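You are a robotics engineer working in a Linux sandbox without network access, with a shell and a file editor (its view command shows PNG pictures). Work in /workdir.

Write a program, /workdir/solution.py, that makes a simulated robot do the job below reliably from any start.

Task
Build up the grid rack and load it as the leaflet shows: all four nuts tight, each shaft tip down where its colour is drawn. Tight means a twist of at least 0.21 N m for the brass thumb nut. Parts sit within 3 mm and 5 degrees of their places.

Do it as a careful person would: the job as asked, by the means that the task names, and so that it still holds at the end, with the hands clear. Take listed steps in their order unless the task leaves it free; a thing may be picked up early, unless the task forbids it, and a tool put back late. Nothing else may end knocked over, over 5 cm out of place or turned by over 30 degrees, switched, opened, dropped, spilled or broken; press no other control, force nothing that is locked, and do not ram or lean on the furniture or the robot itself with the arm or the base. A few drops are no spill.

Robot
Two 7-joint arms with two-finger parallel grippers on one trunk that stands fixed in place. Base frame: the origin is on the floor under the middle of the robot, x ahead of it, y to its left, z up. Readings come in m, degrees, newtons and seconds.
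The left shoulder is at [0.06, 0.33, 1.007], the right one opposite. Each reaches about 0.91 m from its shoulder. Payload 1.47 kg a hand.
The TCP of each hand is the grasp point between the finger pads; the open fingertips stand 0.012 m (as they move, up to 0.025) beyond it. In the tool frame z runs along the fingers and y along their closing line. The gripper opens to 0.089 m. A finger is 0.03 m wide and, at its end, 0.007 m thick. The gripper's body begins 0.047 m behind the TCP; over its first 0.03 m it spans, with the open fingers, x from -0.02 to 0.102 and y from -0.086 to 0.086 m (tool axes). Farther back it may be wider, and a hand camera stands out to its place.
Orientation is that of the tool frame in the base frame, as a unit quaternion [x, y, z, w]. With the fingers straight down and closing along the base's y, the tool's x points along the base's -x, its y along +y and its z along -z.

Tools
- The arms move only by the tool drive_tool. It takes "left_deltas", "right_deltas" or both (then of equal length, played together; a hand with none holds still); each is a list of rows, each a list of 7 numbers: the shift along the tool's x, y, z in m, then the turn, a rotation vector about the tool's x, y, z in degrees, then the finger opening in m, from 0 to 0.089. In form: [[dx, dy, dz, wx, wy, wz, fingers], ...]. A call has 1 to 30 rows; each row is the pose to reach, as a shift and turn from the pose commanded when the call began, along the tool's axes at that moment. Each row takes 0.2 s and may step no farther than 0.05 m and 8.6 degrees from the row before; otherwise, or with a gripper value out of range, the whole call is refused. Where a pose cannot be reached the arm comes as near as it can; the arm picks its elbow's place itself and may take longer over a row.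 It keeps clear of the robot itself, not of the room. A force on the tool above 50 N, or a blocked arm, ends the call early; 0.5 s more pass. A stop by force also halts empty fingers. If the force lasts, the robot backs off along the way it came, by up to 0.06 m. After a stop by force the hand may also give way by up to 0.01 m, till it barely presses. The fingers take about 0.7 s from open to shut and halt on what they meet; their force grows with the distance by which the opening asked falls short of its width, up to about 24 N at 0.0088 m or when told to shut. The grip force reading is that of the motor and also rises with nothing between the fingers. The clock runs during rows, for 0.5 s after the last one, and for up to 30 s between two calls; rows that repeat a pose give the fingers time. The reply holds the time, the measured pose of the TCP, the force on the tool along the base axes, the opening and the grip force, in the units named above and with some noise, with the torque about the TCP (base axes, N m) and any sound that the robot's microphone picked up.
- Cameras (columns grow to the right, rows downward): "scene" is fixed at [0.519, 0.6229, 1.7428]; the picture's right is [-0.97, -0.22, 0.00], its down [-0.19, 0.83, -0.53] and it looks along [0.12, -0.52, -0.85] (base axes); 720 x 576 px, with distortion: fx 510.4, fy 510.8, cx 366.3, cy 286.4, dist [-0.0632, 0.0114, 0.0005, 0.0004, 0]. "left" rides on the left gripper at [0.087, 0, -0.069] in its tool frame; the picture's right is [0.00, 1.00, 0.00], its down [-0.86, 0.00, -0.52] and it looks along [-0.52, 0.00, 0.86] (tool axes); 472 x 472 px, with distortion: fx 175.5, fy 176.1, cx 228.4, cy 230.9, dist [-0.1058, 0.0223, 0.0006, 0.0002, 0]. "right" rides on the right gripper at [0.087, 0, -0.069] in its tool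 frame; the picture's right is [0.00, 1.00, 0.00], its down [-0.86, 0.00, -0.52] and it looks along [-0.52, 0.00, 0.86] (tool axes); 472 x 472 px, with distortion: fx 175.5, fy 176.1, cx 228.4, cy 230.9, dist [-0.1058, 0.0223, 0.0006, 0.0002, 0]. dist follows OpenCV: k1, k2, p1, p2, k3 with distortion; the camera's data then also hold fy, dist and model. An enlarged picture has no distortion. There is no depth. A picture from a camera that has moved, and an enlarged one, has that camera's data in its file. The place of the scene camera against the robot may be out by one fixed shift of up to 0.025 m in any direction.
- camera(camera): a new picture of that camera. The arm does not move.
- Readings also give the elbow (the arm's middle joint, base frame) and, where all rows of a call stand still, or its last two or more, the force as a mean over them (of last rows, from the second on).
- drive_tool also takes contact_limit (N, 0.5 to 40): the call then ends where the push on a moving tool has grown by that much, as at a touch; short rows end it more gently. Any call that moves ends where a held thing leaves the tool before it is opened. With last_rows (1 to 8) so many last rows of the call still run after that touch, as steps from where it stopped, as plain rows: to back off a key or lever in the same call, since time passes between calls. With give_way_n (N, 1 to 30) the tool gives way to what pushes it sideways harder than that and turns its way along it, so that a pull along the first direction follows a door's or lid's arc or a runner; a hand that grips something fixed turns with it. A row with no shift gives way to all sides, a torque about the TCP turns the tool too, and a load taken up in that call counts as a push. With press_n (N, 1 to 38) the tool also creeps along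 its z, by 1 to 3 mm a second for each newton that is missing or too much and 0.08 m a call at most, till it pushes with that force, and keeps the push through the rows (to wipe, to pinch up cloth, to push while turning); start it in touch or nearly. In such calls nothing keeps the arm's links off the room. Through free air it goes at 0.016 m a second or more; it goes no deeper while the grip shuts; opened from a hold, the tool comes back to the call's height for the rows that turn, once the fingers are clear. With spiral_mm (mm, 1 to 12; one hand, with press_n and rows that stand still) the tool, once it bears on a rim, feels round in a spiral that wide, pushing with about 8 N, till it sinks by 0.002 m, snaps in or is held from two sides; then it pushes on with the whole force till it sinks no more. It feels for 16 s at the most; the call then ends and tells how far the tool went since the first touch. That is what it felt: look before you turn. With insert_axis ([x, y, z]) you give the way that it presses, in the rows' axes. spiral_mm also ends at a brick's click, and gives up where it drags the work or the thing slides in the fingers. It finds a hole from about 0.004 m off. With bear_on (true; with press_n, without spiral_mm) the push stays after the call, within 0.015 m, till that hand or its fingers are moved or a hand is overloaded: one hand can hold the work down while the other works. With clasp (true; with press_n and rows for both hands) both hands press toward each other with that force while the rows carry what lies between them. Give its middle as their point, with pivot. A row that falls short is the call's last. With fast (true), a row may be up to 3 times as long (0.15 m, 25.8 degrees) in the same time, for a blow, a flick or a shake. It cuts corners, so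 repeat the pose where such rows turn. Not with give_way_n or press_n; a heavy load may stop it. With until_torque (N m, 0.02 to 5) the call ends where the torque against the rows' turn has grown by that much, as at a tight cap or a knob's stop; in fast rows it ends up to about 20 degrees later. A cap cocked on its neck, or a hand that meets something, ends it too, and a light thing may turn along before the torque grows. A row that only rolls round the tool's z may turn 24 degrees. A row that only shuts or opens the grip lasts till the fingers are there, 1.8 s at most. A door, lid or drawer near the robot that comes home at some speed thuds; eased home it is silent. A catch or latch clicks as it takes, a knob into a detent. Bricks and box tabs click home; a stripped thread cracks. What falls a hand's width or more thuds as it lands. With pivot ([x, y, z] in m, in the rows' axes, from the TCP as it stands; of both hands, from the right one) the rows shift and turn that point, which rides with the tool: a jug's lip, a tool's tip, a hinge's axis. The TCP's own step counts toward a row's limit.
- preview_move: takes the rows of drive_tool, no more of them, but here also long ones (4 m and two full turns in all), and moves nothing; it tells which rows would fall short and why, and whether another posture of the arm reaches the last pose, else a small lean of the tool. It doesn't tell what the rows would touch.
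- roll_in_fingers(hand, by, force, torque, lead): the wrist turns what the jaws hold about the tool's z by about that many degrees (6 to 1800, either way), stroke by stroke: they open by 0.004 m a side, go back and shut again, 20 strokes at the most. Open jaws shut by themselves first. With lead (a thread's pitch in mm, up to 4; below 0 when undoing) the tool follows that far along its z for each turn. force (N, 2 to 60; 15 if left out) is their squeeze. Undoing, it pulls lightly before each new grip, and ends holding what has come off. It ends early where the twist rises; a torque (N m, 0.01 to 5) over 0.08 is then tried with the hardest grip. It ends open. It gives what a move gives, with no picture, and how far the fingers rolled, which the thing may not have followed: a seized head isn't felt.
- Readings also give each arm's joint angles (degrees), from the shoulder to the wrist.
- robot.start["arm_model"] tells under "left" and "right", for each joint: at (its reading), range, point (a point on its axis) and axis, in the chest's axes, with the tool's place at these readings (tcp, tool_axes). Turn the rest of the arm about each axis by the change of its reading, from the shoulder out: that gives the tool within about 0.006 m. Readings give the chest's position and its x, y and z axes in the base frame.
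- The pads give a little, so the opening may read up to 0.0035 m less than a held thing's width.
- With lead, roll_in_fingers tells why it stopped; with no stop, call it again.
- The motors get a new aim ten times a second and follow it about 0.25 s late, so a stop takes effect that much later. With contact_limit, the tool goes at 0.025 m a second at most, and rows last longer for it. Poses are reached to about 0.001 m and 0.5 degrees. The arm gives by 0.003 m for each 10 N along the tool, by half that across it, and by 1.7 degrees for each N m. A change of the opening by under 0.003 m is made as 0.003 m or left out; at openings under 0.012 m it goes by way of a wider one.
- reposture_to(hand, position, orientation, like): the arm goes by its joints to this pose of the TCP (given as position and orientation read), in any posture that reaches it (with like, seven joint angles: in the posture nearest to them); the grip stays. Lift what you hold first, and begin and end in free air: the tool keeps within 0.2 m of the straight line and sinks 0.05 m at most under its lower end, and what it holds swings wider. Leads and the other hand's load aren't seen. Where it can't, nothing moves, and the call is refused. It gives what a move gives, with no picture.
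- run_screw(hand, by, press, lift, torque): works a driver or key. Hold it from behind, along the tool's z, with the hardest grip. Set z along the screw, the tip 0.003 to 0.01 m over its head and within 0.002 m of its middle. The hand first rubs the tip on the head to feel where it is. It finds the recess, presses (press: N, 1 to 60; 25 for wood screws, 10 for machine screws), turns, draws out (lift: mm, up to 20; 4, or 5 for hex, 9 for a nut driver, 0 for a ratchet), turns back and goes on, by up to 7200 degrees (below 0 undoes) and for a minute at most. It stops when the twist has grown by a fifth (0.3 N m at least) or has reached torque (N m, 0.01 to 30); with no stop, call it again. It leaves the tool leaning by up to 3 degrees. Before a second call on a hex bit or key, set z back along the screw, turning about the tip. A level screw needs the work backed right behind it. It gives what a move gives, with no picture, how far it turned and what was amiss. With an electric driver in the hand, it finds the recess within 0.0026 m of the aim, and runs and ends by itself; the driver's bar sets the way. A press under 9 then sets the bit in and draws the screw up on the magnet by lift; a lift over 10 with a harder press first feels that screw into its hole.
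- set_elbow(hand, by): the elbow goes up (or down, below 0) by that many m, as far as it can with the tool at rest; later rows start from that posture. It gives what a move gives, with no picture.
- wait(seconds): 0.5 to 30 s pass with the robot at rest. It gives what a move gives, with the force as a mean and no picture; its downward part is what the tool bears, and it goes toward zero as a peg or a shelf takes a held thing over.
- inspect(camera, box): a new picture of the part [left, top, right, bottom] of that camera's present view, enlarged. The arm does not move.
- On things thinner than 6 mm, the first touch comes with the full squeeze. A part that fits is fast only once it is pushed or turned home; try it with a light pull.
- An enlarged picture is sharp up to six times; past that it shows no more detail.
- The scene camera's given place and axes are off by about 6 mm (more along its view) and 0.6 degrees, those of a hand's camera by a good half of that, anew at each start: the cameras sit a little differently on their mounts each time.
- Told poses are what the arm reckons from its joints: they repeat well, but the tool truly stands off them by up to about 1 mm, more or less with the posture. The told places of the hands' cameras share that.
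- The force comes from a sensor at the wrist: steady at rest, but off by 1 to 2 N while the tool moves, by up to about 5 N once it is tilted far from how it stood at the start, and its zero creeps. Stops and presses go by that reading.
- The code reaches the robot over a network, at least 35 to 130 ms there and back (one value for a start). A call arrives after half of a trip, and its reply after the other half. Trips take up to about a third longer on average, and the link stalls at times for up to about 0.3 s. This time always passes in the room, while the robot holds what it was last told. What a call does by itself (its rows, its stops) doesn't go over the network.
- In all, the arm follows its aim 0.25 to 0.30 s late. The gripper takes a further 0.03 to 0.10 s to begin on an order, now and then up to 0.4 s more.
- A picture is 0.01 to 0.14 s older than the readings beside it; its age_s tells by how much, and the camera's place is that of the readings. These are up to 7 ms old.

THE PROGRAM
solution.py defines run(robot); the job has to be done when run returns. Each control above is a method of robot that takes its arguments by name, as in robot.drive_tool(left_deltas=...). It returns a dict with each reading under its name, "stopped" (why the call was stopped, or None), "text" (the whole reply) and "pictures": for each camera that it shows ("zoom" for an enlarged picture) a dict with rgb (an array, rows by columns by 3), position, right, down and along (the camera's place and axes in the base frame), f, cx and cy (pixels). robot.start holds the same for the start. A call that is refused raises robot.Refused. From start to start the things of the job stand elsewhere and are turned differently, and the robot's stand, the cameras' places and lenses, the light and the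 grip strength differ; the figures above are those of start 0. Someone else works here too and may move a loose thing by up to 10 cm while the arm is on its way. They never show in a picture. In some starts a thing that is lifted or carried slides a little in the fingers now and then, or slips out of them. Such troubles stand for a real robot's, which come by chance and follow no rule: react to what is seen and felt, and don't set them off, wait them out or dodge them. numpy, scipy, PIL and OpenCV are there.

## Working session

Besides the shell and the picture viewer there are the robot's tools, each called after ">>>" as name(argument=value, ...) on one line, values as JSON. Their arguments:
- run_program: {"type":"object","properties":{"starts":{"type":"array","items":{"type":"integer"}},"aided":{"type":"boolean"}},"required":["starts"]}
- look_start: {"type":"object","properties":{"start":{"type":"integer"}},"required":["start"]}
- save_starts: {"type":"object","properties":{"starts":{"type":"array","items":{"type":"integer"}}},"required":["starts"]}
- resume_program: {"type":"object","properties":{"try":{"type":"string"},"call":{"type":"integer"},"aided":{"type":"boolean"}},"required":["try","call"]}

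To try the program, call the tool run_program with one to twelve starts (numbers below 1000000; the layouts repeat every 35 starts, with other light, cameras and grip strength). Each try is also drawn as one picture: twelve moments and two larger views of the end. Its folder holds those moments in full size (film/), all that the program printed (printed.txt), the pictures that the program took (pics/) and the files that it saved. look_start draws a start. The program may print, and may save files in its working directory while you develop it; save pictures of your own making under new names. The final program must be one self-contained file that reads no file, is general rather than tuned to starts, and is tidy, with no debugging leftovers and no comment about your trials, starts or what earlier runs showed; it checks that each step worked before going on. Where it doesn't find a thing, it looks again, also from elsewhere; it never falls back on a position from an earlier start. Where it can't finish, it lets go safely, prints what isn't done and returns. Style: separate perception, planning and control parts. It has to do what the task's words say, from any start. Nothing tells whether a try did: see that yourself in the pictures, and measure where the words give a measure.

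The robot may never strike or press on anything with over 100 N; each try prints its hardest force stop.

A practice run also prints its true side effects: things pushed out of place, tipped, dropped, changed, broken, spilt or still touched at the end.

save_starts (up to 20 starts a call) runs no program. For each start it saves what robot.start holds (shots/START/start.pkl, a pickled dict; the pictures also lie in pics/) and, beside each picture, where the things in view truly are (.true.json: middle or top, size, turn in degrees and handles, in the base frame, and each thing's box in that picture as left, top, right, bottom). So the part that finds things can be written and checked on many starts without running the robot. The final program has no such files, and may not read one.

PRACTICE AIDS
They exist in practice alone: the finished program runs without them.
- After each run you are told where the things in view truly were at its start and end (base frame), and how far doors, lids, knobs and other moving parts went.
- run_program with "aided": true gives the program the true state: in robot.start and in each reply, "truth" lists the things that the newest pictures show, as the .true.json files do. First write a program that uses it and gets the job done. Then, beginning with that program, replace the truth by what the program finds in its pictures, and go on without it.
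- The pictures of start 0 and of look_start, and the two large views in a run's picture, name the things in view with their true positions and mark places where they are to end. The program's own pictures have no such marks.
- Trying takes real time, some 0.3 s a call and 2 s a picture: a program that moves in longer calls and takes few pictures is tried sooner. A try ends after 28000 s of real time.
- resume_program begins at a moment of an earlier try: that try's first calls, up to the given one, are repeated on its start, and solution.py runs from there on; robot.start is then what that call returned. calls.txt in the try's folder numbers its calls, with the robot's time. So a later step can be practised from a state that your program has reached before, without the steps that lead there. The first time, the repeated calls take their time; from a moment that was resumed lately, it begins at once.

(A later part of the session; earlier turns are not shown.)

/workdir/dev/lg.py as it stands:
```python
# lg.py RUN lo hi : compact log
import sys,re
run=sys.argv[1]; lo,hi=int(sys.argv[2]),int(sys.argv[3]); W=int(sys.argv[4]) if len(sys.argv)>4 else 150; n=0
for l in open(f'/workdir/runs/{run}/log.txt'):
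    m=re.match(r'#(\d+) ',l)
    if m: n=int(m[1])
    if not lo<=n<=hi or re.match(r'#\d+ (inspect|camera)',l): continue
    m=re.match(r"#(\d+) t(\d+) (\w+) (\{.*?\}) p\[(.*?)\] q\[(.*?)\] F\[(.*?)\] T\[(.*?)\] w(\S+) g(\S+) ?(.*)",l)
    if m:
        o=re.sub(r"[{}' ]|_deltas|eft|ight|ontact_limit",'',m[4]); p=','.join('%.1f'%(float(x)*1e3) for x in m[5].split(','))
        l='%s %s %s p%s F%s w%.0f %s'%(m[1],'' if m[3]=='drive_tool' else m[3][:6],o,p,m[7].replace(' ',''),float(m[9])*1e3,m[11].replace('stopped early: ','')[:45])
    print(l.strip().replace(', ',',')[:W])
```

```bash
cd /workdir; sed -n 1,108p src/c_plan.py; sed -n 369,431p src/c_plan.py; sed -n 693,804p src/c_plan.py
```

```text
# ---------------------------------------------------------------------------
# Planning
# ---------------------------------------------------------------------------
def tool_axes(yaw, tilt):
    """The tool with its camera on top and its closing line level, leaning from
    straight down by tilt so that it points toward the heading yaw."""
    return rotation(UP, yaw) @ rotation([0, 1, 0], -tilt) @ np.diag([1.0, -1.0, -1.0])


def tool_at(point, yaw, tilt, in_tool=(0.0, 0.0, 0.0)):
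    """The tool pose that brings a point of the tool frame to the given point."""
    axes = tool_axes(yaw, tilt)
    return Pose(np.asarray(point, float) - axes @ np.asarray(in_tool, float), axes)


def fingertip(opening):
    """How far the fingertips stand beyond the TCP; they swing on links."""
    return np.sqrt(0.055 ** 2 - (opening / 2 - 0.009) ** 2) - 0.030


def finger_spheres(opening):
    tip, half = fingertip(opening), opening / 2
    pads = [(x, half + 0.0035, tip - back, 0.004) for x in (-0.0115, 0.0, 0.0115) for back in (0.0035, 0.013, 0.024, 0.035)]
    backs = [(0.0, half + 0.007, tip - back, 0.008) for back in (0.02, 0.032)]
    return np.vstack([np.array(pads + backs) * [1, side, 1, 1] for side in (-1, 1)])


def hand_spheres(opening):
    """The hand without its fingers as rows of x, y, z and radius in the tool frame."""
    tip, half = fingertip(opening), opening / 2
    middle = [(0.090, 0, -0.073, 0.022), (0.060, 0, -0.095, 0.014), (0.040, 0, -0.098, 0.014), (-0.046, 0, -0.094, 0.022), (-0.046, 0, -0.115, 0.022),
              (0, 0, -0.069, 0.023), (0, 0, -0.165, 0.042), (0, 0, -0.205, 0.044), (0, 0, -0.245, 0.046),
              (0, -0.044, -0.172, 0.011)]
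    links = [(0, half + 0.011, tip - 0.047, 0.013), (0, half + 0.025, tip - 0.062, 0.013),
             (0, 0.0495 + 0.65 * half, -0.041 - 0.72 * half, 0.011)]
    housing = [(x, y, -0.058, 0.013) for x in (-0.011, 0.011) for y in (0.005, 0.015, 0.027, 0.04)]
    housing += [(0, 0.028, -0.082, 0.027), (0, 0.022, -0.104, 0.033), (0, 0.012, -0.130, 0.040)]
    return np.vstack([middle, *(np.array(links + housing) * [1, side, 1, 1] for side in (-1, 1))])


def pad_corners(opening, outward=FINGER_THICKNESS):
    return np.array([(x * FINGER_HALF_WIDTH, y * (opening / 2 + outward), fingertip(opening))
                     for x in (-1, 1) for y in (-1, 1)])


def part_spheres(part):
    """Spheres all over a part."""
    if part.kind == PLATE:
        return np.array([[*at(part.pose, x * PLATE_HALF[0], y * PLATE_HALF[1]), 0.012]
                         for x in np.linspace(-0.9, 0.9, 9) for y in np.linspace(-0.93, 0.93, 13)])
    if part.kind == NUT:
        return np.array([[*point, NUT_HEIGHT / 2] for point in placed(part.pose, ring(0.0075, z=-0.0065, count=6))])
    return np.array([[*at(part.pose, 0, 0, -depth), radius] for top, bottom, radius in part.kind.stretches
                     for depth in np.linspace(top + 0.8 * radius, bottom - 0.8 * radius, int((bottom - top) / radius / 1.2))])


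def skin(part):
    """Points all over a round part."""
    return np.vstack([placed(part.pose, ring(radius, z=-depth, count=12)) for top, bottom, radius in part.kind.stretches
                      for depth in np.linspace(top, bottom, int((bottom - top) / 0.012) + 2)])


# A box has three half sizes; a cylinder has a radius and half its length.
Solid = namedtuple("Solid", "frame half")


def slab(frame, half, bottom, top):
    return Solid(Pose(at(frame, 0, 0, (bottom + top) / 2), frame.R), np.array([*half, (top - bottom) / 2]))


def part_solids(part):
    if part.kind == PLATE:
        return [slab(part.pose, PLATE_HALF, -PLATE_THICKNESS, 0.0)]
    return [slab(part.pose, [radius], -bottom, -top) for top, bottom, radius in part.kind.stretches]


def depth_outside(points, solid):
    local = (points - solid.frame.p) @ solid.frame.R
    if len(solid.half) == 2:
        local = np.stack([np.hypot(local[..., 0], local[..., 1]), local[..., 2]], -1)
    out = np.abs(local) - solid.half
    beyond = np.maximum(out, 0)
    return np.sqrt(np.einsum("...i,...i", beyond, beyond)) + np.minimum(out.max(-1), 0)


def clearance(centres, radii, solids, enough=0.06):
    """The least gap between spheres (the last axis but one) and the solids, where that is less than enough."""
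    points = centres.reshape(-1, 3)
    radii = np.broadcast_to(radii, centres.shape[:-1]).ravel()
    gap = np.full(len(points), enough)
    lows, highs = points.T - radii - enough, points.T + radii + enough
    lowest, highest = lows.min(1, initial=np.inf), highs.max(1, initial=-np.inf)
    for solid in solids:
        extent = np.abs(solid.frame.R) @ solid.half[[0, -2, -1]]
        low, high = solid.frame.p - extent, solid.frame.p + extent
        if (low < highest).all() and (high > lowest).all():
            near = np.nonzero((lows[2] < high[2]) & (lows[1] < high[1]) & (highs[1] > low[1]))[0]
            near = near[(lows[0, near] < high[0]) & (highs[0, near] > low[0])]
            gap[near] = np.minimum(gap[near], depth_outside(points[near], solid) - radii[near])
    return gap.reshape(centres.shape[:-1]).min(-1)


def gaps(many, spheres, solids, enough=0.06):
    """The clearance of spheres that ride on the tool, for each of many poses."""
    return clearance(many.p[:, None] + spheres[:, :3] @ many.R.transpose(0, 2, 1), spheres[:, 3], solids, enough)


# Spheres along the forearm: how far back from the wrist, how far aside, and the radius.
def within_reach(model, pose):
    """A pose drawn toward the shoulder as far as the arm is too short."""
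    for _ in range(20):
        if model.spare_reach(pose) < 0.012:
            pose = shifted(pose, -0.01 * level(model.bearing(pose.p)))
    return pose


def rising(model, pose, height, slant=UP):
    """A way from a pose up to a height, as straight as the arm's reach allows."""
    rises = np.linspace(0, height - pose.p[2], int(max(0.0, height - pose.p[2]) / 0.035 + 1.9))[1:]
    return [pose] + [within_reach(model, shifted(pose, slant * rise)) for rise in rises]


def squeeze(way, spheres, solids):
    """How much closer than it has to the tool comes to anything along a way."""
    gap = gaps(stacked([way[0], *along(way, 0.008, 3.0)]), spheres, solids)
    return max(0.0, min(0.006, gap[0] - 0.001, gap[-1] - 0.001) - gap.min())


def escape(model, pose, spheres, bench):
    """The direction in which the tool best rises from a pose: straight up, or slanting where that is too tight."""
    best, least = UP, np.inf
    for slant in [UP] + [UP + level(yaw) * slope for slope in (0.15, 0.35, 0.7) for yaw in range(0, 360, 45)]:
        tight = squeeze(rising(model, pose, bench.table + 0.3, slant), spheres, bench.solids())
        if tight < least:
            best, least = slant, tight
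        if not least:
            break
    return best


def viewpoint(model, target, swing, slant, distance, bench):
    """A free tool pose whose camera sees the target from about this far, slanting from straight down."""
    yaw = model.bearing(target) + swing
    lens = target + rotation(level(yaw - 90), slant) @ UP * distance
    for tilt in range(int(15 + slant), 66, 5):
        pose = tool_at(lens, yaw, tilt, CAMERA_IN_TOOL)
        if model.spare_reach(pose) > 0.03:
            break
    spheres = np.vstack([finger_spheres(FULL_OPENING), hand_spheres(FULL_OPENING)])
    poses = stacked([within_reach(model, shifted(pose, UP * rise)) for rise in np.arange(0, 0.25, 0.03)])
    return among(poses, np.minimum(gaps(poses, spheres, bench.solids()), 0.03).argmax())


def clear_route(model, joints, start, goal, spheres, bench):
    """The lowest way from start to goal that keeps the arm and its load well clear."""
    solids = bench.solids()
    ends = stacked([start, goal])
    narrow = gaps(ends, spheres, solids) - 0.002
    slants = [escape(model, pose, spheres, bench) for pose in (start, goal)]
    for height in np.arange(min(ends.p[:, 2]), bench.table + 0.45, 0.03):
        up, down = rising(model, start, height, slants[0]), rising(model, goal, height, slants[1])[::-1]
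        across = stacked(between(up[-1], down[0], 0.01, 3.0))
        away = np.linalg.norm(across.p[:, None] - ends.p, axis=2)
        if (gaps(across, spheres, solids) >= np.minimum(0.02, (narrow + away / 5).min(1))).all():
            track, _ = model.follow(joints[None], along(up + down, 0.04, 8.0))
            links = clearance(*model.link_spheres(track[:, 0]), solids)
            if links.min() > min(0.015, links[0] - 0.005, links[-1] - 0.005):
                break
    return up + down




DRAG_AXES = np.array([tool_axes(swing, tilt) @ rotation(UP, roll) for swing in range(-80, 81, 10)
                      for tilt in range(20, 66, 5) for roll in range(-90, 91, 10)])
DRAG_STEP = 0.01


def roomy_places(models, part, bench):
    """The nearest few level shifts after which a part could be taken with ease. One that has room has to come nearer."""
    shifts = [level(yaw) * length for length in (0.025, 0.05, 0.08, 0.11, 0.15, 0.2) for yaw in range(0, 360, 30)]
    if bench.inward(part.middle) > 0.2 and grip_space(models, part, bench) > 0.005:
        shifts = [shift for shift in shifts if shift @ bench.rack.R[:, 0] < -0.04]
    found = []
    for shift in shifts:
        moved = Part(part.kind, shifted(part.pose, shift))
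        if (clearance(skin(moved), 0.0, bench.obstacles()) > 0.004 and bench.inward(moved.middle) > 0.04
                and grip_space(models, moved, bench) > 0.007):
            found.append(shift)
        if len(found) == 3:
            break
    return np.reshape(found, (-1, 3))


def tip_poses(model, point, opening, bench):
    """The roomiest tool poses that bring the lowest corner of the fingertips to a point."""
    axes = rotation(UP, model.bearing(point)) @ DRAG_AXES
    corners = np.vstack([pad_corners(opening, 0.001), pad_corners(opening, 0.006)]) @ axes.transpose(0, 2, 1)
    weights = np.exp((corners[:, :, 2:].min(1, keepdims=True) - corners[:, :, 2:]) / 0.001)
    poses = Pose(point - (corners * weights).sum(1) / weights.sum(1), axes)
    poses = among(poses, model.spare_reach(poses) > -0.01)
    space = room(model, poses, opening, bench)
    poses = among(poses, [k for k in np.argsort(-space, kind="stable")[:400] if space[k] > -0.008])
    return among(poses, np.nonzero(model.able(poses, bench.solids()))[0][:150])


def bite(many, way):
    """How steeply the fingertips' lowest corner stands against a bore's rim when it is drawn along a level way."""
    edges = many.R[:, :, [0, 2]] * np.sign(many.R[:, 2:, [0, 2]])
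    return (edges[:, 2] / np.maximum(way @ edges, 0.5)).min(1)


def sweeps(model, starts, opening, way, length, bench, least):
    """For each step along a level way, the poses from which the hand has room to go that far, and that room."""
    space = room(model, shifted(starts, UP * 0.03), opening, bench)
    for far in np.arange(0, length + 1e-6, DRAG_STEP):
        space = np.minimum(space, room(model, shifted(starts, way * far), opening, bench))
        starts, space = among(starts, space > least), space[space > least]
        if not len(space):
            return
        yield far, starts, space


def behind(touches, opening, part, way):
    """The poses moved from over a part's middle to its side, from where they push it along a level way."""
    line = part.middle - np.outer(np.arange(0, 0.12, 0.001), way)
    start = line[(clearance(line[:, None], 0.0, part_solids(part)) > 0.008).argmax()]
    poses = shifted(touches, start - part.middle - UP * 0.005)
    space = [gaps(shifted(poses, UP * rise), finger_spheres(opening), part_solids(part)) for rise in (0.0, 0.01, 0.02)]
    return among(poses, np.min(space, axis=0) > 0.001)


def drag_gains(models, part, bench):
    """For each level way, what is gained by shifting a part no, one, two and more steps along it; the best way first."""
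    goals, points = roomy_places(models, part, bench), skin(part)
    ways = []
    for way in map(level, range(0, 360, 15)) if len(goals) else []:
        shifts = np.outer(np.arange(0, 0.12, DRAG_STEP), way)
        space = clearance(points + shifts[:, None], 0.0, bench.obstacles())
        free = (space > min(0.002, space[0] - 0.001)) & (bench.inward(part.middle + shifts) > min(0.04, bench.inward(part.middle) - 0.001))
        worth = 0.5 * np.minimum(space, 0.03) - np.linalg.norm(goals - shifts[:, None], axis=2).min(1)
        gains = (worth - worth[0])[np.logical_and.accumulate(free)]
        if len(gains) > 2:
            ways.append((way, gains))
    return sorted(ways, key=lambda entry: -entry[1][2:].max())


def touches(model, part, bench):
    """Triples of a manner of dragging a part, an opening, and the tool poses that come into question for them."""
    for opening in (0.012, 0.045, 0.085):
        poses = tip_poses(model, part.middle + UP * 0.005, opening, bench)
        yield "push", opening, poses
        if part.kind == NUT and abs(part.lean - 90) > 75:
            yield "hook", opening, poses
    for choice in TOWING_HOLDS if part.kind.colour in SHAFTS else []:
        poses = [grip.pose for grip in grips(model, part, choice, bench) if grip.space > -0.003][:150]
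        if poses:
            yield "tow", choice.opening, among(stacked(poses), model.able(stacked(poses), bench.solids()))


def drags(models, part, bench, least):
    """Ways to shift a part toward more room that leave the hand at least this much, best first."""
    bench = bench.without(part)
    options = [(model, *touch) for model in models for touch in touches(model, part, bench)]
    found = []
    for way, gains in drag_gains(models, part, bench):
        if sum(drag.merit > gains[2:].max() + 0.02 for drag in found) > 30:
            break
        for model, manner, opening, starts in options:
            length = (len(gains) - 1) * DRAG_STEP
            if manner == "push":
                starts, length = behind(starts, opening, part, way), min(length, 0.04)
            elif manner == "hook":
                starts = among(starts, bite(starts, way) > 0.5)
            for far, able, space in sweeps(model, starts, opening, way, length, bench, least) if len(starts.p) else []:
                steps = round(far / DRAG_STEP)
                merits = np.minimum(space, 0.006) * 3 + gains[max(0, steps - (manner == "push")):steps + 1].mean()
                merits += np.minimum(bite(able, way), 1.0) * 0.02 if manner == "hook" else 0.02 * (manner == "tow") + 0.01
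                found += [Drag(model.side, among(able, k), opening, way * far, manner, merits[k])
                          for k in np.argsort(-merits)[:6:3] if steps > 1]
    return sorted(found, key=lambda drag: -drag.merit)
```

```bash
cd /workdir; python3 dev/lg.py 030_start158 40 55 200; grep "^#80 \|^#99 \|^#77 " runs/030_start158/log.txt; echo; python3 dev/lg.py 030_start144 40 110 130 | grep -v ">> measure"
```

```text
40  l:6 p660.7,188.2,987.4 F0.0,-0.3,0.0 w89
>> calibrate  -> [arr P([721.5,31.7,780.2] z[0.0,0.0,1.0]) 0.8304] 0.6s
42  l:10 p594.5,81.4,1045.4 F-0.5,0.4,0.0 w89
>> find_nuts  -> [nut[791.7,-264.6,747.7] ax[0.0,0.0,1.0] nut[832.7,128.4,747.7] ax[0.0,0.0,1.0] nut[574.1,73.4,747.7] ax[0.0,0.0,1.0] nut[571.2,131.9,747.7] ax[0.0,0.0,1.0]] 0.2s
44  l:11 p589.4,348.4,1045.4 F0.2,0.1,0.1 w89
>> find_nuts  -> [nut[826.5,129.2,747.7] ax[0.0,0.0,1.0] nut[567.6,74.6,747.7] ax[0.0,0.0,1.0] nut[564.7,133.1,747.7] ax[0.0,0.0,1.0]] 0.2s
>> find_spacers  -> [space[582.5,311.4,799.2] ax[0.0,0.0,1.0] space[583.5,377.4,799.2] ax[0.0,0.0,1.0] space[581.0,246.4,799.2] ax[0.0,0.0,1.0] space[585.0,442.2,799.2] ax[0.0,0.0,1.0]] 0.6s
>> find_plate  -> P([731.6,361.5,765.4] z[0.008,0.005,1.0]) 0.3s
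#### STEP move the nuts out from behind the rack
== free_nuts []
== rearrange [nut[826.5,129.2,747.7] ax[0.0,0.0,1.0]]
>> workable  -> [None None] 0.0s
== drag [nut[826.5,129.2,747.7] ax[0.0,0.0,1.0]]
46  l:12 p753.9,149.7,880.7 F-0.3,0.0,-0.1 w89
T thumb nut [0.83,0.13,0.748] yaw -48.0 tilt 3 [0.739,0.757]
>> refit [nut[826.5,129.2,747.7] ax[0.0,0.0,1.0]] -> nut[831.9,132.6,747.7] ax[0.0,0.0,1.0] 0.1s
48  l:10 p754.8,150.7,1080.5 F-0.1,0.4,0.0 w89
49 repost hand:l p763.6,152.4,1080.9 F-0.5,-0.3,0.3 w89
50  l:12 p792.7,144.9,815.6 F-0.2,-0.5,0.4 w85
51  l:5 p792.5,145.3,800.4 F-0.3,-0.2,0.5 w85
52  l:14,c:3.0 p793.1,145.1,787.3 F-0.4,-0.4,0.1 w85
53  l:7,c:8.0 p798.2,130.4,787.3 F1.5,2.5,0.0 w85 stopped in row 7 (left hand): CONTACT
54  l:1 p797.3,130.2,786.9 F-3.8,1.3,1.4 w85
55  l:7,c:12.0 p788.1,132.8,817.3 F-0.3,-0.4,-0.1 w85
== seek [nut [826.5,129.2,747.7]]
#77 t167 drive_tool {'left_deltas': 17, 'contact_limit': 3.0} p[0.804, 0.1493, 0.7849] q[40, 85, -46, 34, -10, 62, 75] F[-0.3, 0.8, 0.3] T[-0.04, -0.01, -0.03] w0.0847 g0.1 stopped in row 17 (left hand): CONTACT
#80 t173 drive_tool {'left_deltas': 9, 'press_n': 5.0, 'insert_axis': [-0.7694145366341957, 0.28010484240027, 0.5740579657838619]} p[0.8137, 0.1543, 0.7833] q[40, 86, -47, 36, -11, 58, 77] F[0.6, -0.6, 0.7] T[-0.04, 0.06, 0.03] w0.0851 g0.2 stops so far: 1, the hardest at 61 N | stopped in row 9 (left hand): the force on the tool passed its limit at 61 N (the readings are from after the stop); the commanded pose is now the measured one
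#99 t216 drive_tool {'left_deltas': 13} p[0.7923, 0.1535, 0.8983] q[9, 49, 0, 65, 29, 50, -11] F[-5.2, 0.2, 3.3] T[0.69, -0.08, -0.02] w0.0206 g27.0 stops so far: 2, the hardest at 61 N | stopped in row 6 (left hand): the force on the tool passed its limit at 56 N (the readings are from after the stop); the commanded pose is now the measured one

40  l:5 p649.5,234.6,1017.5 F-0.1,-1.0,0.1 w89
>> calibrate  -> [arr P([719.6,80.1,779.1] z[0.0,0.0,1.0]) 0.8192] 0.5s
42  l:10 p588.6,123.8,1044.4 F0.2,-1.0,0.0 w89
>> find_nuts  -> [nut[829.2,100.9,746.6] ax[0.0,0.0,1.0] nut[602.5,-80.4,746.6] ax[0.0,0.0,1.0] nut[577.1,-22.9,746.6] ax[0.0,0.0,
44  l:11 p582.5,387.2,1043.6 F0.2,-0.9,0.2 w89
>> find_nuts  -> [nut[551.3,119.3,746.6] ax[0.0,0.0,1.0]] 0.1s
>> find_spacers  -> [space[581.6,357.8,798.1] ax[0.0,0.0,1.0] space[581.8,422.9,798.1] ax[0.0,0.0,1.0] space[582.1,487.9,798.1] ax
>> find_plate  -> P([729.7,410.1,764.2] z[0.014,0.003,1.0]) 0.4s
#### STEP move the nuts out from behind the rack
== free_nuts []
== rearrange [nut[829.2,100.9,746.6] ax[0.0,0.0,1.0]]
>> workable  -> [None None] 0.0s
== drag [nut[829.2,100.9,746.6] ax[0.0,0.0,1.0]]
46  l:13 p757.1,123.0,940.5 F0.2,-0.7,0.3 w89
T thumb nut [0.83,0.102,0.748] yaw 55.0 tilt 3 [0.739,0.757]
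>> refit [nut[829.2,100.9,746.6] ax[0.0,0.0,1.0]] -> nut[830.0,101.9,746.6] ax[0.0,0.0,1.0] 0.1s
48  l:9 p832.9,101.7,811.5 F0.2,-0.8,0.2 w12
49  l:5 p832.3,100.7,794.4 F0.1,-0.9,0.3 w12
50  l:4 p834.0,101.7,794.4 F0.3,-1.0,0.3 w12
51  l:4 p833.1,102.5,794.4 F0.2,-1.0,0.4 w12
52  l:17,c:3.0 p833.0,101.2,784.1 F0.4,-1.0,1.2 w12 stopped in row 14 (left hand): CONTACT
53  l:7,c:3.0 p833.1,101.1,784.1 F0.3,-1.3,0.9 w12 stopped in row 4 (left hand): CONTACT
54  l:7,c:3.0 p833.2,101.0,784.1 F0.2,-1.1,1.1 w12 stopped in row 4 (left hand): CONTACT
55  l:11,press_n:5.0,insert_axis:[-0.4197639964916362,-0.0022831012399362367,0.9076304174597155] p848.2,127.5,783.6 F-0.3,-0.8,5.1
56  l:7,c:12.0 p837.5,129.5,810.2 F0.2,-1.0,0.0 w12
== seek [nut [829.2,100.9,746.6]]
57  l:1 p837.7,129.6,838.9 F0.2,-0.9,0.2 w12
58  l:10 p744.2,125.3,1033.4 F0.1,-0.6,0.2 w89
60  l:11 p687.6,7.3,987.2 F0.5,-0.8,0.3 w89
62  l:18 p761.0,257.0,987.9 F-0.4,-1.0,0.0 w89
64  l:11 p756.1,149.3,1000.7 F0.1,-0.7,0.2 w89
T thumb nut [0.842,0.127,0.747] yaw 54.0 tilt 0 [0.74,0.755]
66  l:12 p675.7,8.5,923.7 F0.8,-1.1,0.5 w89
T thumb nut [0.842,0.127,0.747] yaw 54.0 tilt 0 [0.74,0.755]
68  l:9 p675.3,8.4,1079.0 F1.0,-1.2,0.3 w89
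69 repost hand:l p754.9,310.7,1079.4 F-0.1,-1.6,0.0 w89
70  l:8 p753.6,311.4,922.5 F0.0,-1.4,0.0 w89
T thumb nut [0.842,0.127,0.747] yaw 54.0 tilt 0 [0.74,0.755]
>> examine  -> nut[841.4,127.2,746.6] ax[0.0,0.0,1.0] 4.1s
== rearrange [nut[841.4,127.2,746.6] ax[0.0,0.0,1.0]]
>> workable  -> [G(left P([840.2,127.2,770.9] z[0.423,0.0,-0.906]) sp9.2 m6.4) [P([840.2,127.2,815.9] z[0.423,0.0,-0.906]) P([840.
== pick [nut[841.4,127.2,746.6] ax[0.0,0.0,1.0] G(left P([840.2,127.2,770.9] z[0.423,0.0,-0.906]) sp9.2 m6.4)]
72  l:1 p753.2,312.2,935.4 F-0.2,-1.7,-0.5 w89
73  l:30,c:12.0 p840.5,132.7,853.8 F0.4,-1.0,0.1 w37
74  l:8,c:12.0 p840.7,126.8,816.6 F0.1,-0.8,0.3 w37
T thumb nut [0.842,0.127,0.747] yaw 54.0 tilt 0 [0.74,0.755]
>> refit [nut[841.4,127.2,746.6] ax[0.0,0.0,1.0]] -> nut[842.5,128.2,746.6] ax[0.0,0.0,1.0] 0.0s
76  l:4 p841.6,128.6,815.0 F0.4,-1.1,0.4 w37
77  l:4 p841.2,127.5,816.6 F0.0,-0.8,0.2 w37
78  l:10,c:4.0 p841.5,128.7,770.5 F-0.1,-1.0,0.3 w37
79  l:1 p841.6,128.6,770.9 F-0.1,-1.2,0.6 w28
80  l:5 p841.5,129.0,778.8 F0.0,-1.0,-0.5 w28
== put_down [Hand P([572.5,181.9,770.9] z[0.209,-0.367,-0.906]) 0.037]
81  l:30 p572.5,180.7,786.3 F0.0,-0.7,-0.1 w28
82  l:4 p572.1,180.5,786.2 F-0.4,-1.0,-0.3 w28
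83  l:10,c:3.0 p572.7,181.6,771.0 F-0.2,-0.7,0.0 w28 stopped in row 9 (left hand): CONTACT
84  l:3,c:3.0 p572.8,181.6,771.0 F-0.5,-0.6,0.5 w28 stopped in row 3 (left hand): CONTACT
85  l:3,c:3.0 p572.8,181.5,771.1 F-0.5,-0.9,0.5 w28 stopped in row 3 (left hand): CONTACT
86  l:1 p572.8,181.5,771.0 F-0.4,-0.6,0.1 w37
87  l:7 p572.8,181.6,821.1 F-0.4,-0.8,0.2 w37
== seek [nut [572.9,180.6,746.8]]
88  l:10 p487.2,205.4,1032.8 F-0.1,-1.0,0.2 w89
>> examine  -> None 0.2s
90  l:6 p538.9,116.9,1033.4 F-0.4,-0.7,0.2 w89
92  l:6 p537.6,117.9,1078.5 F-0.3,-0.8,0.2 w89
93 repost hand:l p466.7,6.2,1078.6 F0.2,-0.9,0.4 w89
94  l:6 p466.1,5.8,986.9 F0.2,-0.9,0.5 w89
96  l:7 p464.7,6.5,1079.7 F0.3,-1.3,0.4 w89
97 repost hand:l p572.9,244.8,1078.5 F-0.3,-1.3,0.1 w89
98  l:6 p572.8,244.1,988.5 F-0.6,-1.3,0.2 w89
100  l:12 p486.3,205.5,1000.8 F-0.1,-0.9,0.3 w89
T thumb nut [0.573,0.181,0.747] yaw -5.0 tilt 0 [0.74,0.755]
102  l:7 p485.1,205.3,1079.6 F0.0,-0.5,0.2 w89
103 repost hand:l p402.0,67.5,1079.6 F0.6,-1.4,0.2 w89
104  l:8 p402.0,66.9,922.4 F0.4,-1.3,0.6 w89
T thumb nut [0.573,0.181,0.747] yaw -5.0 tilt 0 [0.74,0.755]
106  l:9 p400.0,66.9,1079.7 F0.2,-1.2,0.3 w89
107 repost hand:l p489.3,367.5,1078.9 F-0.5,-1.5,-0.4 w89
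108  l:8 p490.2,366.2,922.9 F-0.2,-1.2,0.2 w89
T thumb nut [0.573,0.181,0.747] yaw -5.0 tilt 0 [0.74,0.755]
>> examine  -> nut[572.3,181.0,746.6] ax[0.0,0.0,1.0] 4.9s
NUT nut[572.3,181.0,746.6] ax[0.0,0.0,1.0] 0.015
NUT nut[551.3,119.3,746.6] ax[0.0,0.0,1.0] 0.015
NUT nut[602.5,-80.4,746.6] ax[0.0,0.0,1.0] 0.004475822990098582
NUT nut[577.1,-22.9,746.6] ax[0.0,0.0,1.0] 0.015
110  l:17 p379.8,470.4,1117.5 F-0.1,-0.4,0.5 w89
```

```bash
cd /workdir; sed -n 1,110p src/a_head.py; sed -n 265,368p src/c_plan.py; sed -n 516,692p src/c_plan.py
```

```text
"""Builds the grid rack and loads it as the leaflet shows.

The file has four parts: perception (pictures to places), planning (places to
tool poses and arm postures), control (poses to robot calls) and the job.
Lengths are in metres, angles in degrees, forces in newtons.
"""
import contextlib
import copy
import functools
import itertools
from collections import namedtuple
from dataclasses import dataclass

import cv2
import numpy as np
from scipy.ndimage import maximum_filter1d
from scipy.optimize import least_squares
from scipy.sparse import csr_matrix
from scipy.sparse.csgraph import dijkstra
from scipy.spatial import cKDTree
from scipy.spatial.transform import Rotation

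# ---------------------------------------------------------------------------
# Sizes of the parts. The rack's frame has its origin in the middle of the
# lower plate's top face, x toward the back row and y to the left.
# ---------------------------------------------------------------------------
PLATE_HALF = (0.090, 0.135)
PLATE_THICKNESS = 0.003
PLATE_STAND_HEIGHT = 0.022
CELLS = [(i * 0.0413, j * 0.0792) for i in (1, -1) for j in (-1, 0, 1)]
CORNERS = [(i * 0.074, j * 0.119) for i in (1, -1) for j in (-1, 1)]
SQUARE_HALF = 0.0143
CELL_RADIUS = 0.0223
CORNER_HOLE_RADIUS = 0.0052
NEST_HALF = (0.100, 0.165)
NEST_DEPTH = 0.037
FLANGE_HEIGHT = 0.006
TABLE_DEPTH = 0.040
TABLE_FRONT = -0.22
STUD_RADIUS = 0.004
STUD_TOP_RADIUS = 0.0032
STUD_HEIGHT = 0.126
SPACER_RADIUS = 0.0113
SPACER_MOUTH_RADIUS = 0.0055
SPACER_BORE_RADIUS = 0.0045
SPACER_LENGTH = 0.106
SPACER_STAND_HEIGHT = 0.006
DECK_HEIGHT = SPACER_LENGTH + PLATE_THICKNESS
NUT_RADIUS = 0.014
NUT_BORE_RADIUS = 0.0049
NUT_DISC = 0.0095
NUT_BOSS_RADIUS = 0.0075
NUT_HEIGHT = 0.015
SHAFT_LENGTH = 0.180
HEAD_RADIUS = 0.022
HEAD_LENGTH = 0.049
BODY_RADIUS = 0.016
# A part's frame has its origin in the middle of its top face and z pointing out of it.
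# A round stretch is given by two depths under that face and a radius.
SHAFT_CAP = (0.0, 0.0073, 0.0222)
SHAFT_WAIST = (0.010, 0.025, 0.0196)
SHAFT_BAND = (0.028, 0.039, 0.0222)
SHAFT_BODY = (0.060, 0.095, 0.0158)
SHAFT_NECK = (0.108, 0.129, 0.009)
SHAFT_TIP = (0.154, 0.180, 0.007)
# The leaflet's board leans back; its view from above is drawn to scale.
LEAFLET_SLANT = 60.0
LEAFLET_HALF = (0.152, 0.212)
LEAFLET_MIDDLE_FROM_MAP = (0.087, 0.151)
MAP_HEIGHT = 0.060
MAP_SCALE = 0.277

# The hand, in the tool frame.
FINGER_HALF_WIDTH = 0.015
FINGER_THICKNESS = 0.007
FULL_OPENING = 0.089
CAMERA_IN_TOOL = np.array([0.087, 0.0, -0.069])

SIDES = ("left", "right")
UP = np.array([0.0, 0.0, 1.0])

Pose = namedtuple("Pose", "p R")
Kind = namedtuple("Kind", "name colour length stretches")

PLATE = Kind("grid plate", "steel", PLATE_THICKNESS, ())
SPACER = Kind("spacer", "steel", SPACER_LENGTH, ((0.0, SPACER_LENGTH, SPACER_RADIUS),))
NUT = Kind("nut", "brass", NUT_HEIGHT, ((0.0, NUT_DISC, NUT_RADIUS), (NUT_DISC, NUT_HEIGHT, NUT_BOSS_RADIUS)))
SHAFTS = {colour: Kind(f"{colour} shaft", colour, SHAFT_LENGTH,
                       ((0.0, 0.060, HEAD_RADIUS), SHAFT_BODY, (0.095, 0.154, 0.013), SHAFT_TIP))
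          for colour in ("red", "blue")}


@dataclass(eq=False)
class Part:
    kind: Kind
    pose: Pose

    @property
    def middle(self):
        return at(self.pose, 0, 0, -self.kind.length / 2)

    @property
    def lean(self):
        return np.degrees(np.arccos(np.clip(self.pose.R[2, 2], -1, 1)))

    def reversed(self):
        """The same part with its other end taken for the top."""
        return Part(self.kind, pointing(at(self.pose, 0, 0, -self.kind.length), -self.pose.R[:, 2]))


class Bench:
    """Where the things are."""

    def __init__(self, rack):
        self.rack = rack
        self.fixtures = {}
        self.plate_stand = None
        self.loose, self.built, self.lost = [], [], []

    @property
    def table(self):
        return self.rack.p[2] - TABLE_DEPTH

    def at(self, x, y, z):
        return at(self.rack, x, y, z)

    def inward(self, points):
        """How far points lie from the table's front edge."""
        return (points - self.rack.p) @ self.rack.R[:, 0] - TABLE_FRONT

    def obstacles(self, but=None):
        """All that stands on the table, but for one part."""
        solids = [slab(self.rack, PLATE_HALF, -TABLE_DEPTH, 0), slab(self.rack, (0.075, 0.148), -TABLE_DEPTH, -0.01)]
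        solids += [slab(upright(self.at(*corner, 0), 0), [STUD_RADIUS], 0, STUD_HEIGHT) for corner in CORNERS]
        solids.append(slab(self.rack, NEST_HALF, -TABLE_DEPTH, FLANGE_HEIGHT - TABLE_DEPTH))
        solids += [solid for fixture in self.fixtures.values() for solid in fixture]
        return solids + [solid for part in self.loose + self.built if part is not but for solid in part_solids(part)]

    def solids(self, but=None):
        return [slab(self.rack, (1.0, 1.0), -0.2, -TABLE_DEPTH), *self.obstacles(but)]

    def without(self, part):
        bench = copy.copy(self)
        bench.loose = [other for other in self.loose if other is not part]
        return bench

    def finished(self):
        """The bench as it will be once the grid plate is on the rack."""
        bench = copy.copy(self)
        bench.loose = [part for part in self.loose if part.kind not in (SPACER, PLATE)]
        bench.fixtures = {**self.fixtures, "rack": [slab(self.rack, PLATE_HALF, 0, DECK_HEIGHT)]}
        return bench

    def enter(self, parts):
        """Takes newly seen parts for loose ones."""
        self.loose = apart(self.built + parts + self.loose)[len(self.built):]

    def lose(self, part):
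        """Notes that a loose part has to be seen again before it counts as anywhere."""
        self.loose.remove(part)
        self.lost.append(part)

    def enter_holders(self):
        """Notes the pegs, the stand and the tray in which the parts are laid out."""
        solids = self.fixtures["holders"] = []

        def block(point, yaw, half, height):
            solids.append(slab(upright(np.append(point[:2], self.table), yaw), half, 0, height))

        for part in self.loose:
            if part.kind == SPACER:
                block(part.middle, heading(self.rack.R[:, 0]), (0.018, 0.033), SPACER_STAND_HEIGHT)
                block(part.middle, 0, [STUD_RADIUS], 0.038)
            elif part.kind == PLATE:
                self.plate_stand = upright(part.pose.p, wrapped(heading(part.pose.R[:, 0]), 180))
                for y, half in ((-0.04, (0.08, 0.006)), (0.04, (0.08, 0.006)), (0.0, (0.006, 0.04))):
                    block(at(part.pose, 0, y), heading(part.pose.R[:, 0]), half, PLATE_STAND_HEIGHT)
            elif part.kind != NUT:
                for depth, half, height in ((0.004, 0.004, 0.028), (0.1665, 0.0065, 0.045), (0.087, 0.087, 0.003)):
                    block(at(part.pose, 0, 0, -depth), heading(part.pose.R[:, 2]), (half, 0.029), height)

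    def explains(self, sighting, kind):
        """Whether the leaflet, or a known part that looks alike, lies on a line of sight."""
        alike = [part for part in self.loose + self.built
                 if part.kind == kind or (kind == SPACER and part.kind.colour in SHAFTS)]
        if clearance(sighting.line, 0.0, [solid for part in alike for solid in part_solids(part)]) < -0.001:
            return True
        return clearance(sighting.line, 0.0, self.fixtures.get("leaflet", [])) < 0.0

    def hover(self, part):
        """How high a round part would hover over what it rests on; below zero if sunk into it. It may stand in a cell."""
        points = skin(part)
        over_cells = np.linalg.norm(placed(inverse(self.rack), points)[:, None, :2] - CELLS, axis=2).min(1) < CELL_RADIUS
        gap = clearance(points[:, None], 0.0, self.obstacles())[~over_cells].min(initial=np.inf)
        return min(gap, points[:, 2].min() - self.table)

    def likeliest(self, candidates):
        """Of pairs of a quality and a newly seen part, the best that is no known part and rests on something."""
        rated = []
        for quality, part in candidates:
            misfit = 0.0 if part.kind.colour in SHAFTS else abs(self.hover(part))
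            if misfit < 0.009 and part in apart(self.built + self.loose + [part]):
                rated.append((quality - 20 * max(0.0, misfit - 0.002), part))
        return max(rated, key=lambda entry: entry[0], default=(0.0, None))

    def settled(self, part):
        """A round part that is seen about on the table, laid right onto it."""
        if part.kind == NUT and abs(part.lean - 90) > 78:
            axis = UP * np.sign(part.pose.R[2, 2])
            part = Part(NUT, pointing(part.middle + axis * NUT_HEIGHT / 2, axis))
        sunk = self.table - skin(part)[:, 2].min()
        return Part(part.kind, shifted(part.pose, UP * sunk)) if sunk > (-0.005 if part.kind == NUT else 0.0) else part




def facing(tool):
    """The heading of a tool whose closing line is level."""
    return heading(tool.R[:, 1]) + 90


def room(model, many, opening, bench):
    """How freely the hand stands at each of many poses; its pads may come close to the table."""
    fingers = gaps(many, finger_spheres(opening), bench.obstacles(), 0.015)
    body = gaps(many, hand_spheres(opening), bench.solids(), 0.015)
    return np.minimum(np.minimum(fingers, body), model.spare_reach(many) - 0.002)


def ease(model, many):
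    """How readily the arm swings to each of many poses and turns the closing line there, up to zero."""
    natural = np.cross(many.p - model.shoulder, UP)
    natural /= np.linalg.norm(natural, axis=1, keepdims=True)
    turn = np.arccos(np.clip((many.R[:, :, 1] * natural).sum(1), -1, 1))
    return -np.degrees(turn + np.abs(np.arcsin(natural[:, 0]))) / 25


# Ways to hold a round part: tool poses in its frame with their merits, its width and the opening to come with.
Holds = namedtuple("Holds", "poses merits width opening")
# A way to take a part; held is the part's frame in the tool's.
Grip = namedtuple("Grip", "side pose approach held width opening space merit")
# A way to shift a part along the table: with a fingertip to "hook" a nut's bore or to "push", or with both to "tow".
Drag = namedtuple("Drag", "side pose opening shift manner merit")
LEAST_SPACE = 0.0025
ROLLS = np.array([rotation(UP, roll) for roll in range(0, 360, 10)])


def holds(kind, width, opening, rows):
    """Holds from rows of a depth on the part's axis, the tool's tilt to it, the tool's point there and a merit."""
    poses = stacked([tool_at(-UP * depth, 0, tilt, point) for depth, tilt, point, _ in rows])
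    free = gaps(poses, hand_spheres(width), part_solids(Part(kind, upright([0, 0, 0], 0)))) > 0.002
    return Holds(among(poses, free), np.array([row[3] for row in rows])[free], width, opening)


NUT_OPENING = 0.037
NUT_PAD_HEIGHT = 0.003


def nut_pads(tilt):
    """The point of the tool frame that stands on a nut's axis, level with the pads' lowest corner."""
    inward = FINGER_HALF_WIDTH * np.clip(1 - abs(tilt) / 35, 0.1, 1)
    slope = np.radians(abs(tilt))
    return np.array([np.sign(tilt) * (inward * np.cos(slope) - FINGER_HALF_WIDTH), 0.0,
                     inward * np.sin(slope) + fingertip(2 * NUT_RADIUS)])


SPACER_OPENING = 0.045
HEAD_OPENING = 0.056
PAD_ENDS = [(x, 0.0, 0.0185) for x in (-0.008, 0.0, 0.008)]
# At this tilt the hand's camera looks straight down a spacer's bore.
SPACER_HOLDS = holds(SPACER, 2 * SPACER_RADIUS, SPACER_OPENING, [(0.014, 51.6, (0, 0, 0), 0.0)])
NUT_HOLDS = holds(NUT, 2 * NUT_RADIUS, NUT_OPENING,
                  [(NUT_HEIGHT - NUT_PAD_HEIGHT, tilt, nut_pads(tilt), -abs(tilt - 45) / 12) for tilt in range(10, 66, 5)])
HEAD_HOLDS = holds(SHAFTS["red"], 2 * HEAD_RADIUS, HEAD_OPENING, [(0.014, tilt, (0, 0, 0), -tilt / 5) for tilt in (50, 55, 60)])
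BODY_HOLDS = holds(SHAFTS["red"], 2 * BODY_RADIUS, 0.048,
                   [(0.074, tilt, (0, 0, z), (90 - tilt) / 6 - z * 200) for tilt in range(90, 125, 5) for z in (-0.002, 0.006, 0.013)])
ANY_SPACER_HOLDS = holds(SPACER, 2 * SPACER_RADIUS, 0.036,
                         [(depth, tilt, point, -depth * 30) for depth in (0.016, 0.035, 0.053)
                          for tilt in (-90, -75, -60, -45, 45, 60, 70, 80, 90, 105) for point in PAD_ENDS])
ANY_NUT_HOLDS = holds(NUT, 2 * NUT_RADIUS, NUT_OPENING,
                      [(NUT_DISC / 2, tilt, point, -abs(point[0]) * 50) for tilt in range(-180, 180, 10) for point in PAD_ENDS])
UPTURNED_NUT_HOLDS = holds(NUT, 2 * NUT_RADIUS, NUT_OPENING, [(0.002, 180 + tilt, nut_pads(tilt), 0.0) for tilt in range(-30, 76, 5)])
SHAFT_TILTS = (-90, -75, -60, -45, -35, 90, 105, 120, 135)
ANY_BODY_HOLDS = holds(SHAFTS["red"], 2 * BODY_RADIUS, 0.042,
                       [(depth, tilt, (0, 0, z), -z * 250 - (depth - 0.074) * 200) for depth in (0.074, 0.087, 0.098)
                        for tilt in SHAFT_TILTS for z in (0.006, 0.013, 0.018)])
# A shaft would swing if it were lifted by one of its ends, but it can be towed by them.
TOWING_HOLDS = [holds(SHAFTS["red"], width, width + 0.01,
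                      [(depth, tilt, (0, 0, z), 0.0) for tilt in (*SHAFT_TILTS, -105, -120, -135, 45, 60, 75) for z in reaches])
                for depth, width, reaches in ((0.02, 0.044, (0.008, 0.018)), (0.12, 0.018, (0.017, 0.022)), (0.168, 0.014, (0.02, 0.024)))]


def grips(model, part, choice, bench, each=5):
    """Ways for one arm to take a round part by these holds, a few of each, best first."""
    bench = bench.without(part)
    hold = np.tile(np.arange(len(choice.merits)), len(ROLLS))
    poses = compose(part.pose, Pose((choice.poses.p @ ROLLS.transpose(0, 2, 1)).reshape(-1, 3),
                                    (ROLLS[:, None] @ choice.poses.R).reshape(-1, 3, 3)))
    merit = choice.merits[hold] + ease(model, poses)
    lowest = poses.p[:, 2] + (poses.R[:, 2] @ pad_corners(choice.opening).T).min(1)
    able = np.nonzero((lowest > bench.table + 0.0015) & (poses.R[:, 2, 2] < 0.1) & (np.abs(poses.R[:, 2, 1]) < 0.7))[0]
    able = able[np.argsort(-np.minimum(room(model, among(poses, able), choice.opening, bench), 0.012) * 1000 - merit[able])]
    able = np.array([k for index in np.unique(hold[able]) for k in able[hold[able] == index][:each]], int)
    poses, merit = among(poses, able), merit[able]
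    upward = UP - poses.R[:, :, 1] * poses.R[:, 2:, 1]
    found = []
    for back, rise in ((0.0, 0.045), (0.04, 0.025)):
        shift = upward * rise - poses.R[:, :, 2] * back
        space = np.min([room(model, shifted(poses, shift * share), choice.opening, bench) for share in (0, 0.3, 0.6, 1)], axis=0)
        for k in range(len(able)):
            pose = among(poses, k)
            found.append(Grip(model.side, pose, shifted(pose, shift[k]), compose(inverse(pose), part.pose), choice.width,
                              choice.opening, space[k], min(space[k], 0.012) * 1000 + merit[k] - back * 10))
    return sorted(found, key=lambda grip: -grip.merit)


def free_grips(models, part, choice, bench):
    """The grips of these arms that have room, best first."""
    found = [grip for model in models for grip in grips(model, part, choice, bench) if grip.space > LEAST_SPACE]
    return sorted(found, key=lambda grip: -grip.merit)


def any_holds(part):
    """All the holds by which a round part may be moved, each with the part as seen from the end that they count from."""
    if part.kind == NUT:
        return [(part, NUT_HOLDS if part.lean < 15 else ANY_NUT_HOLDS if part.lean < 165 else UPTURNED_NUT_HOLDS)]
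    if part.kind == SPACER:
        return [(part, ANY_SPACER_HOLDS), (part.reversed(), ANY_SPACER_HOLDS)]
    return [(part, ANY_BODY_HOLDS)]


def grip_space(models, part, bench):
    """How much room the roomiest grip on a round part leaves."""
    best = -1.0
    for (end, choice), model in itertools.product(any_holds(part), models):
        options = [grip for grip in grips(model, end, choice, bench.without(part), 3) if grip.space > max(best, 0.0)][:24]
        able = model.able(stacked([grip.pose for grip in options]), bench.solids(part))
        best = max([best, *(grip.space for grip, good in zip(options, able) if good)])
    return best


def rests(part):
    """Leans at which a part may be set down to advantage, with their merits."""
    if part.kind == NUT:
        return [(lean, -abs(lean) / 8 - 6 * (abs(lean) > 35)) for lean in range(-100, 101, 10) if abs(lean) <= max(0, part.lean - 40)]
    return [(0, 0.0), (-90, -12.0), (90, -12.0)] if part.kind == SPACER else [(-90, 0.0), (90, 0.0)]


def set_down(model, part, held, opening, bench):
    """The best tool pose at which to set a held part down near the rack, and its merit.

    A nut that is left on its rim needs room for the next grip, which comes from straight above."""
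    bench = bench.without(part)
    bench.fixtures = bench.finished().fixtures if part.kind == NUT else bench.fixtures
    tilt = np.degrees(np.arctan2(held.R[0, 2], -held.R[2, 2]))
    riding = Part(part.kind, held)
    spots = [(-0.133 - part.kind.stretches[0][2], y) for y in np.linspace(-0.2, 0.2, 17)]
    spots += [(x, 0.22) for x in (-0.1, -0.06, -0.02) if part.kind == NUT]
    spots = np.array([bench.at(*spot, -TABLE_DEPTH) for spot in spots])
    best = None, -np.inf
    for lean, merit in rests(part):
        if not -30 <= wrapped(tilt + lean) <= 90:
            continue
        yaws = heading(bench.rack.R[:, 0]) + np.array(range(-90, 91, 30) if abs(lean) < 90 or part.kind == NUT else (-90, 90))
        axes = np.array([tool_axes(yaw, tilt + lean) for yaw in yaws])
        rest, pads = ((axes[0, 2] @ points.T).min() for points in (skin(riding), pad_corners(opening)))
        after = np.inf
        if part.kind == NUT and abs(lean) > 35:
            after = room(model, stacked([tool_at(spot + UP * 0.05, yaw, 0) for spot in spots for yaw in yaws]), opening, bench)
        for hover in max(0.0, rest - pads + 0.0015) + np.array([0.0, 0.004]):
            places = spots[:, None] - axes @ riding.middle * [1, 1, 0] + UP * (hover - rest)
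            poses = Pose(places.reshape(-1, 3), np.tile(axes, (len(spots), 1, 1)))
            space = np.minimum(room(model, poses, opening, bench), gaps(poses, part_spheres(riding), bench.obstacles()) - 0.015)
            space = np.minimum(space, after)
            merits = merit + np.minimum(space, 0.012) * 1000 + ease(model, poses) - hover * 500
            merits -= np.linalg.norm(poses.p - part.middle, axis=1) * 5 + np.where(space > LEAST_SPACE, 0, np.inf)
            if merits.max() > best[1]:
                best = among(poses, merits.argmax()), merits.max()
    return best


def transfers(models, part, bench):
    """Pairs of a grip on a part and a pose at which to set it down where it is better to take, best first."""
    found, bench = [], bench.without(part)
    for (end, choice), model in itertools.product(any_holds(part), models):
        downs = {}
        for grip in free_grips([model], end, choice, bench)[:100]:
            hold = tuple(np.round([*grip.held.p, *grip.held.R[:, 2]], 4))
            down, merit = downs[hold] = downs.get(hold) or set_down(model, end, grip.held, grip.opening, bench)
            if down is not None:
                found.append((grip.merit + merit, grip, down))
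    return [(grip, down) for _, grip, down in sorted(found, key=lambda entry: -entry[0])]
```

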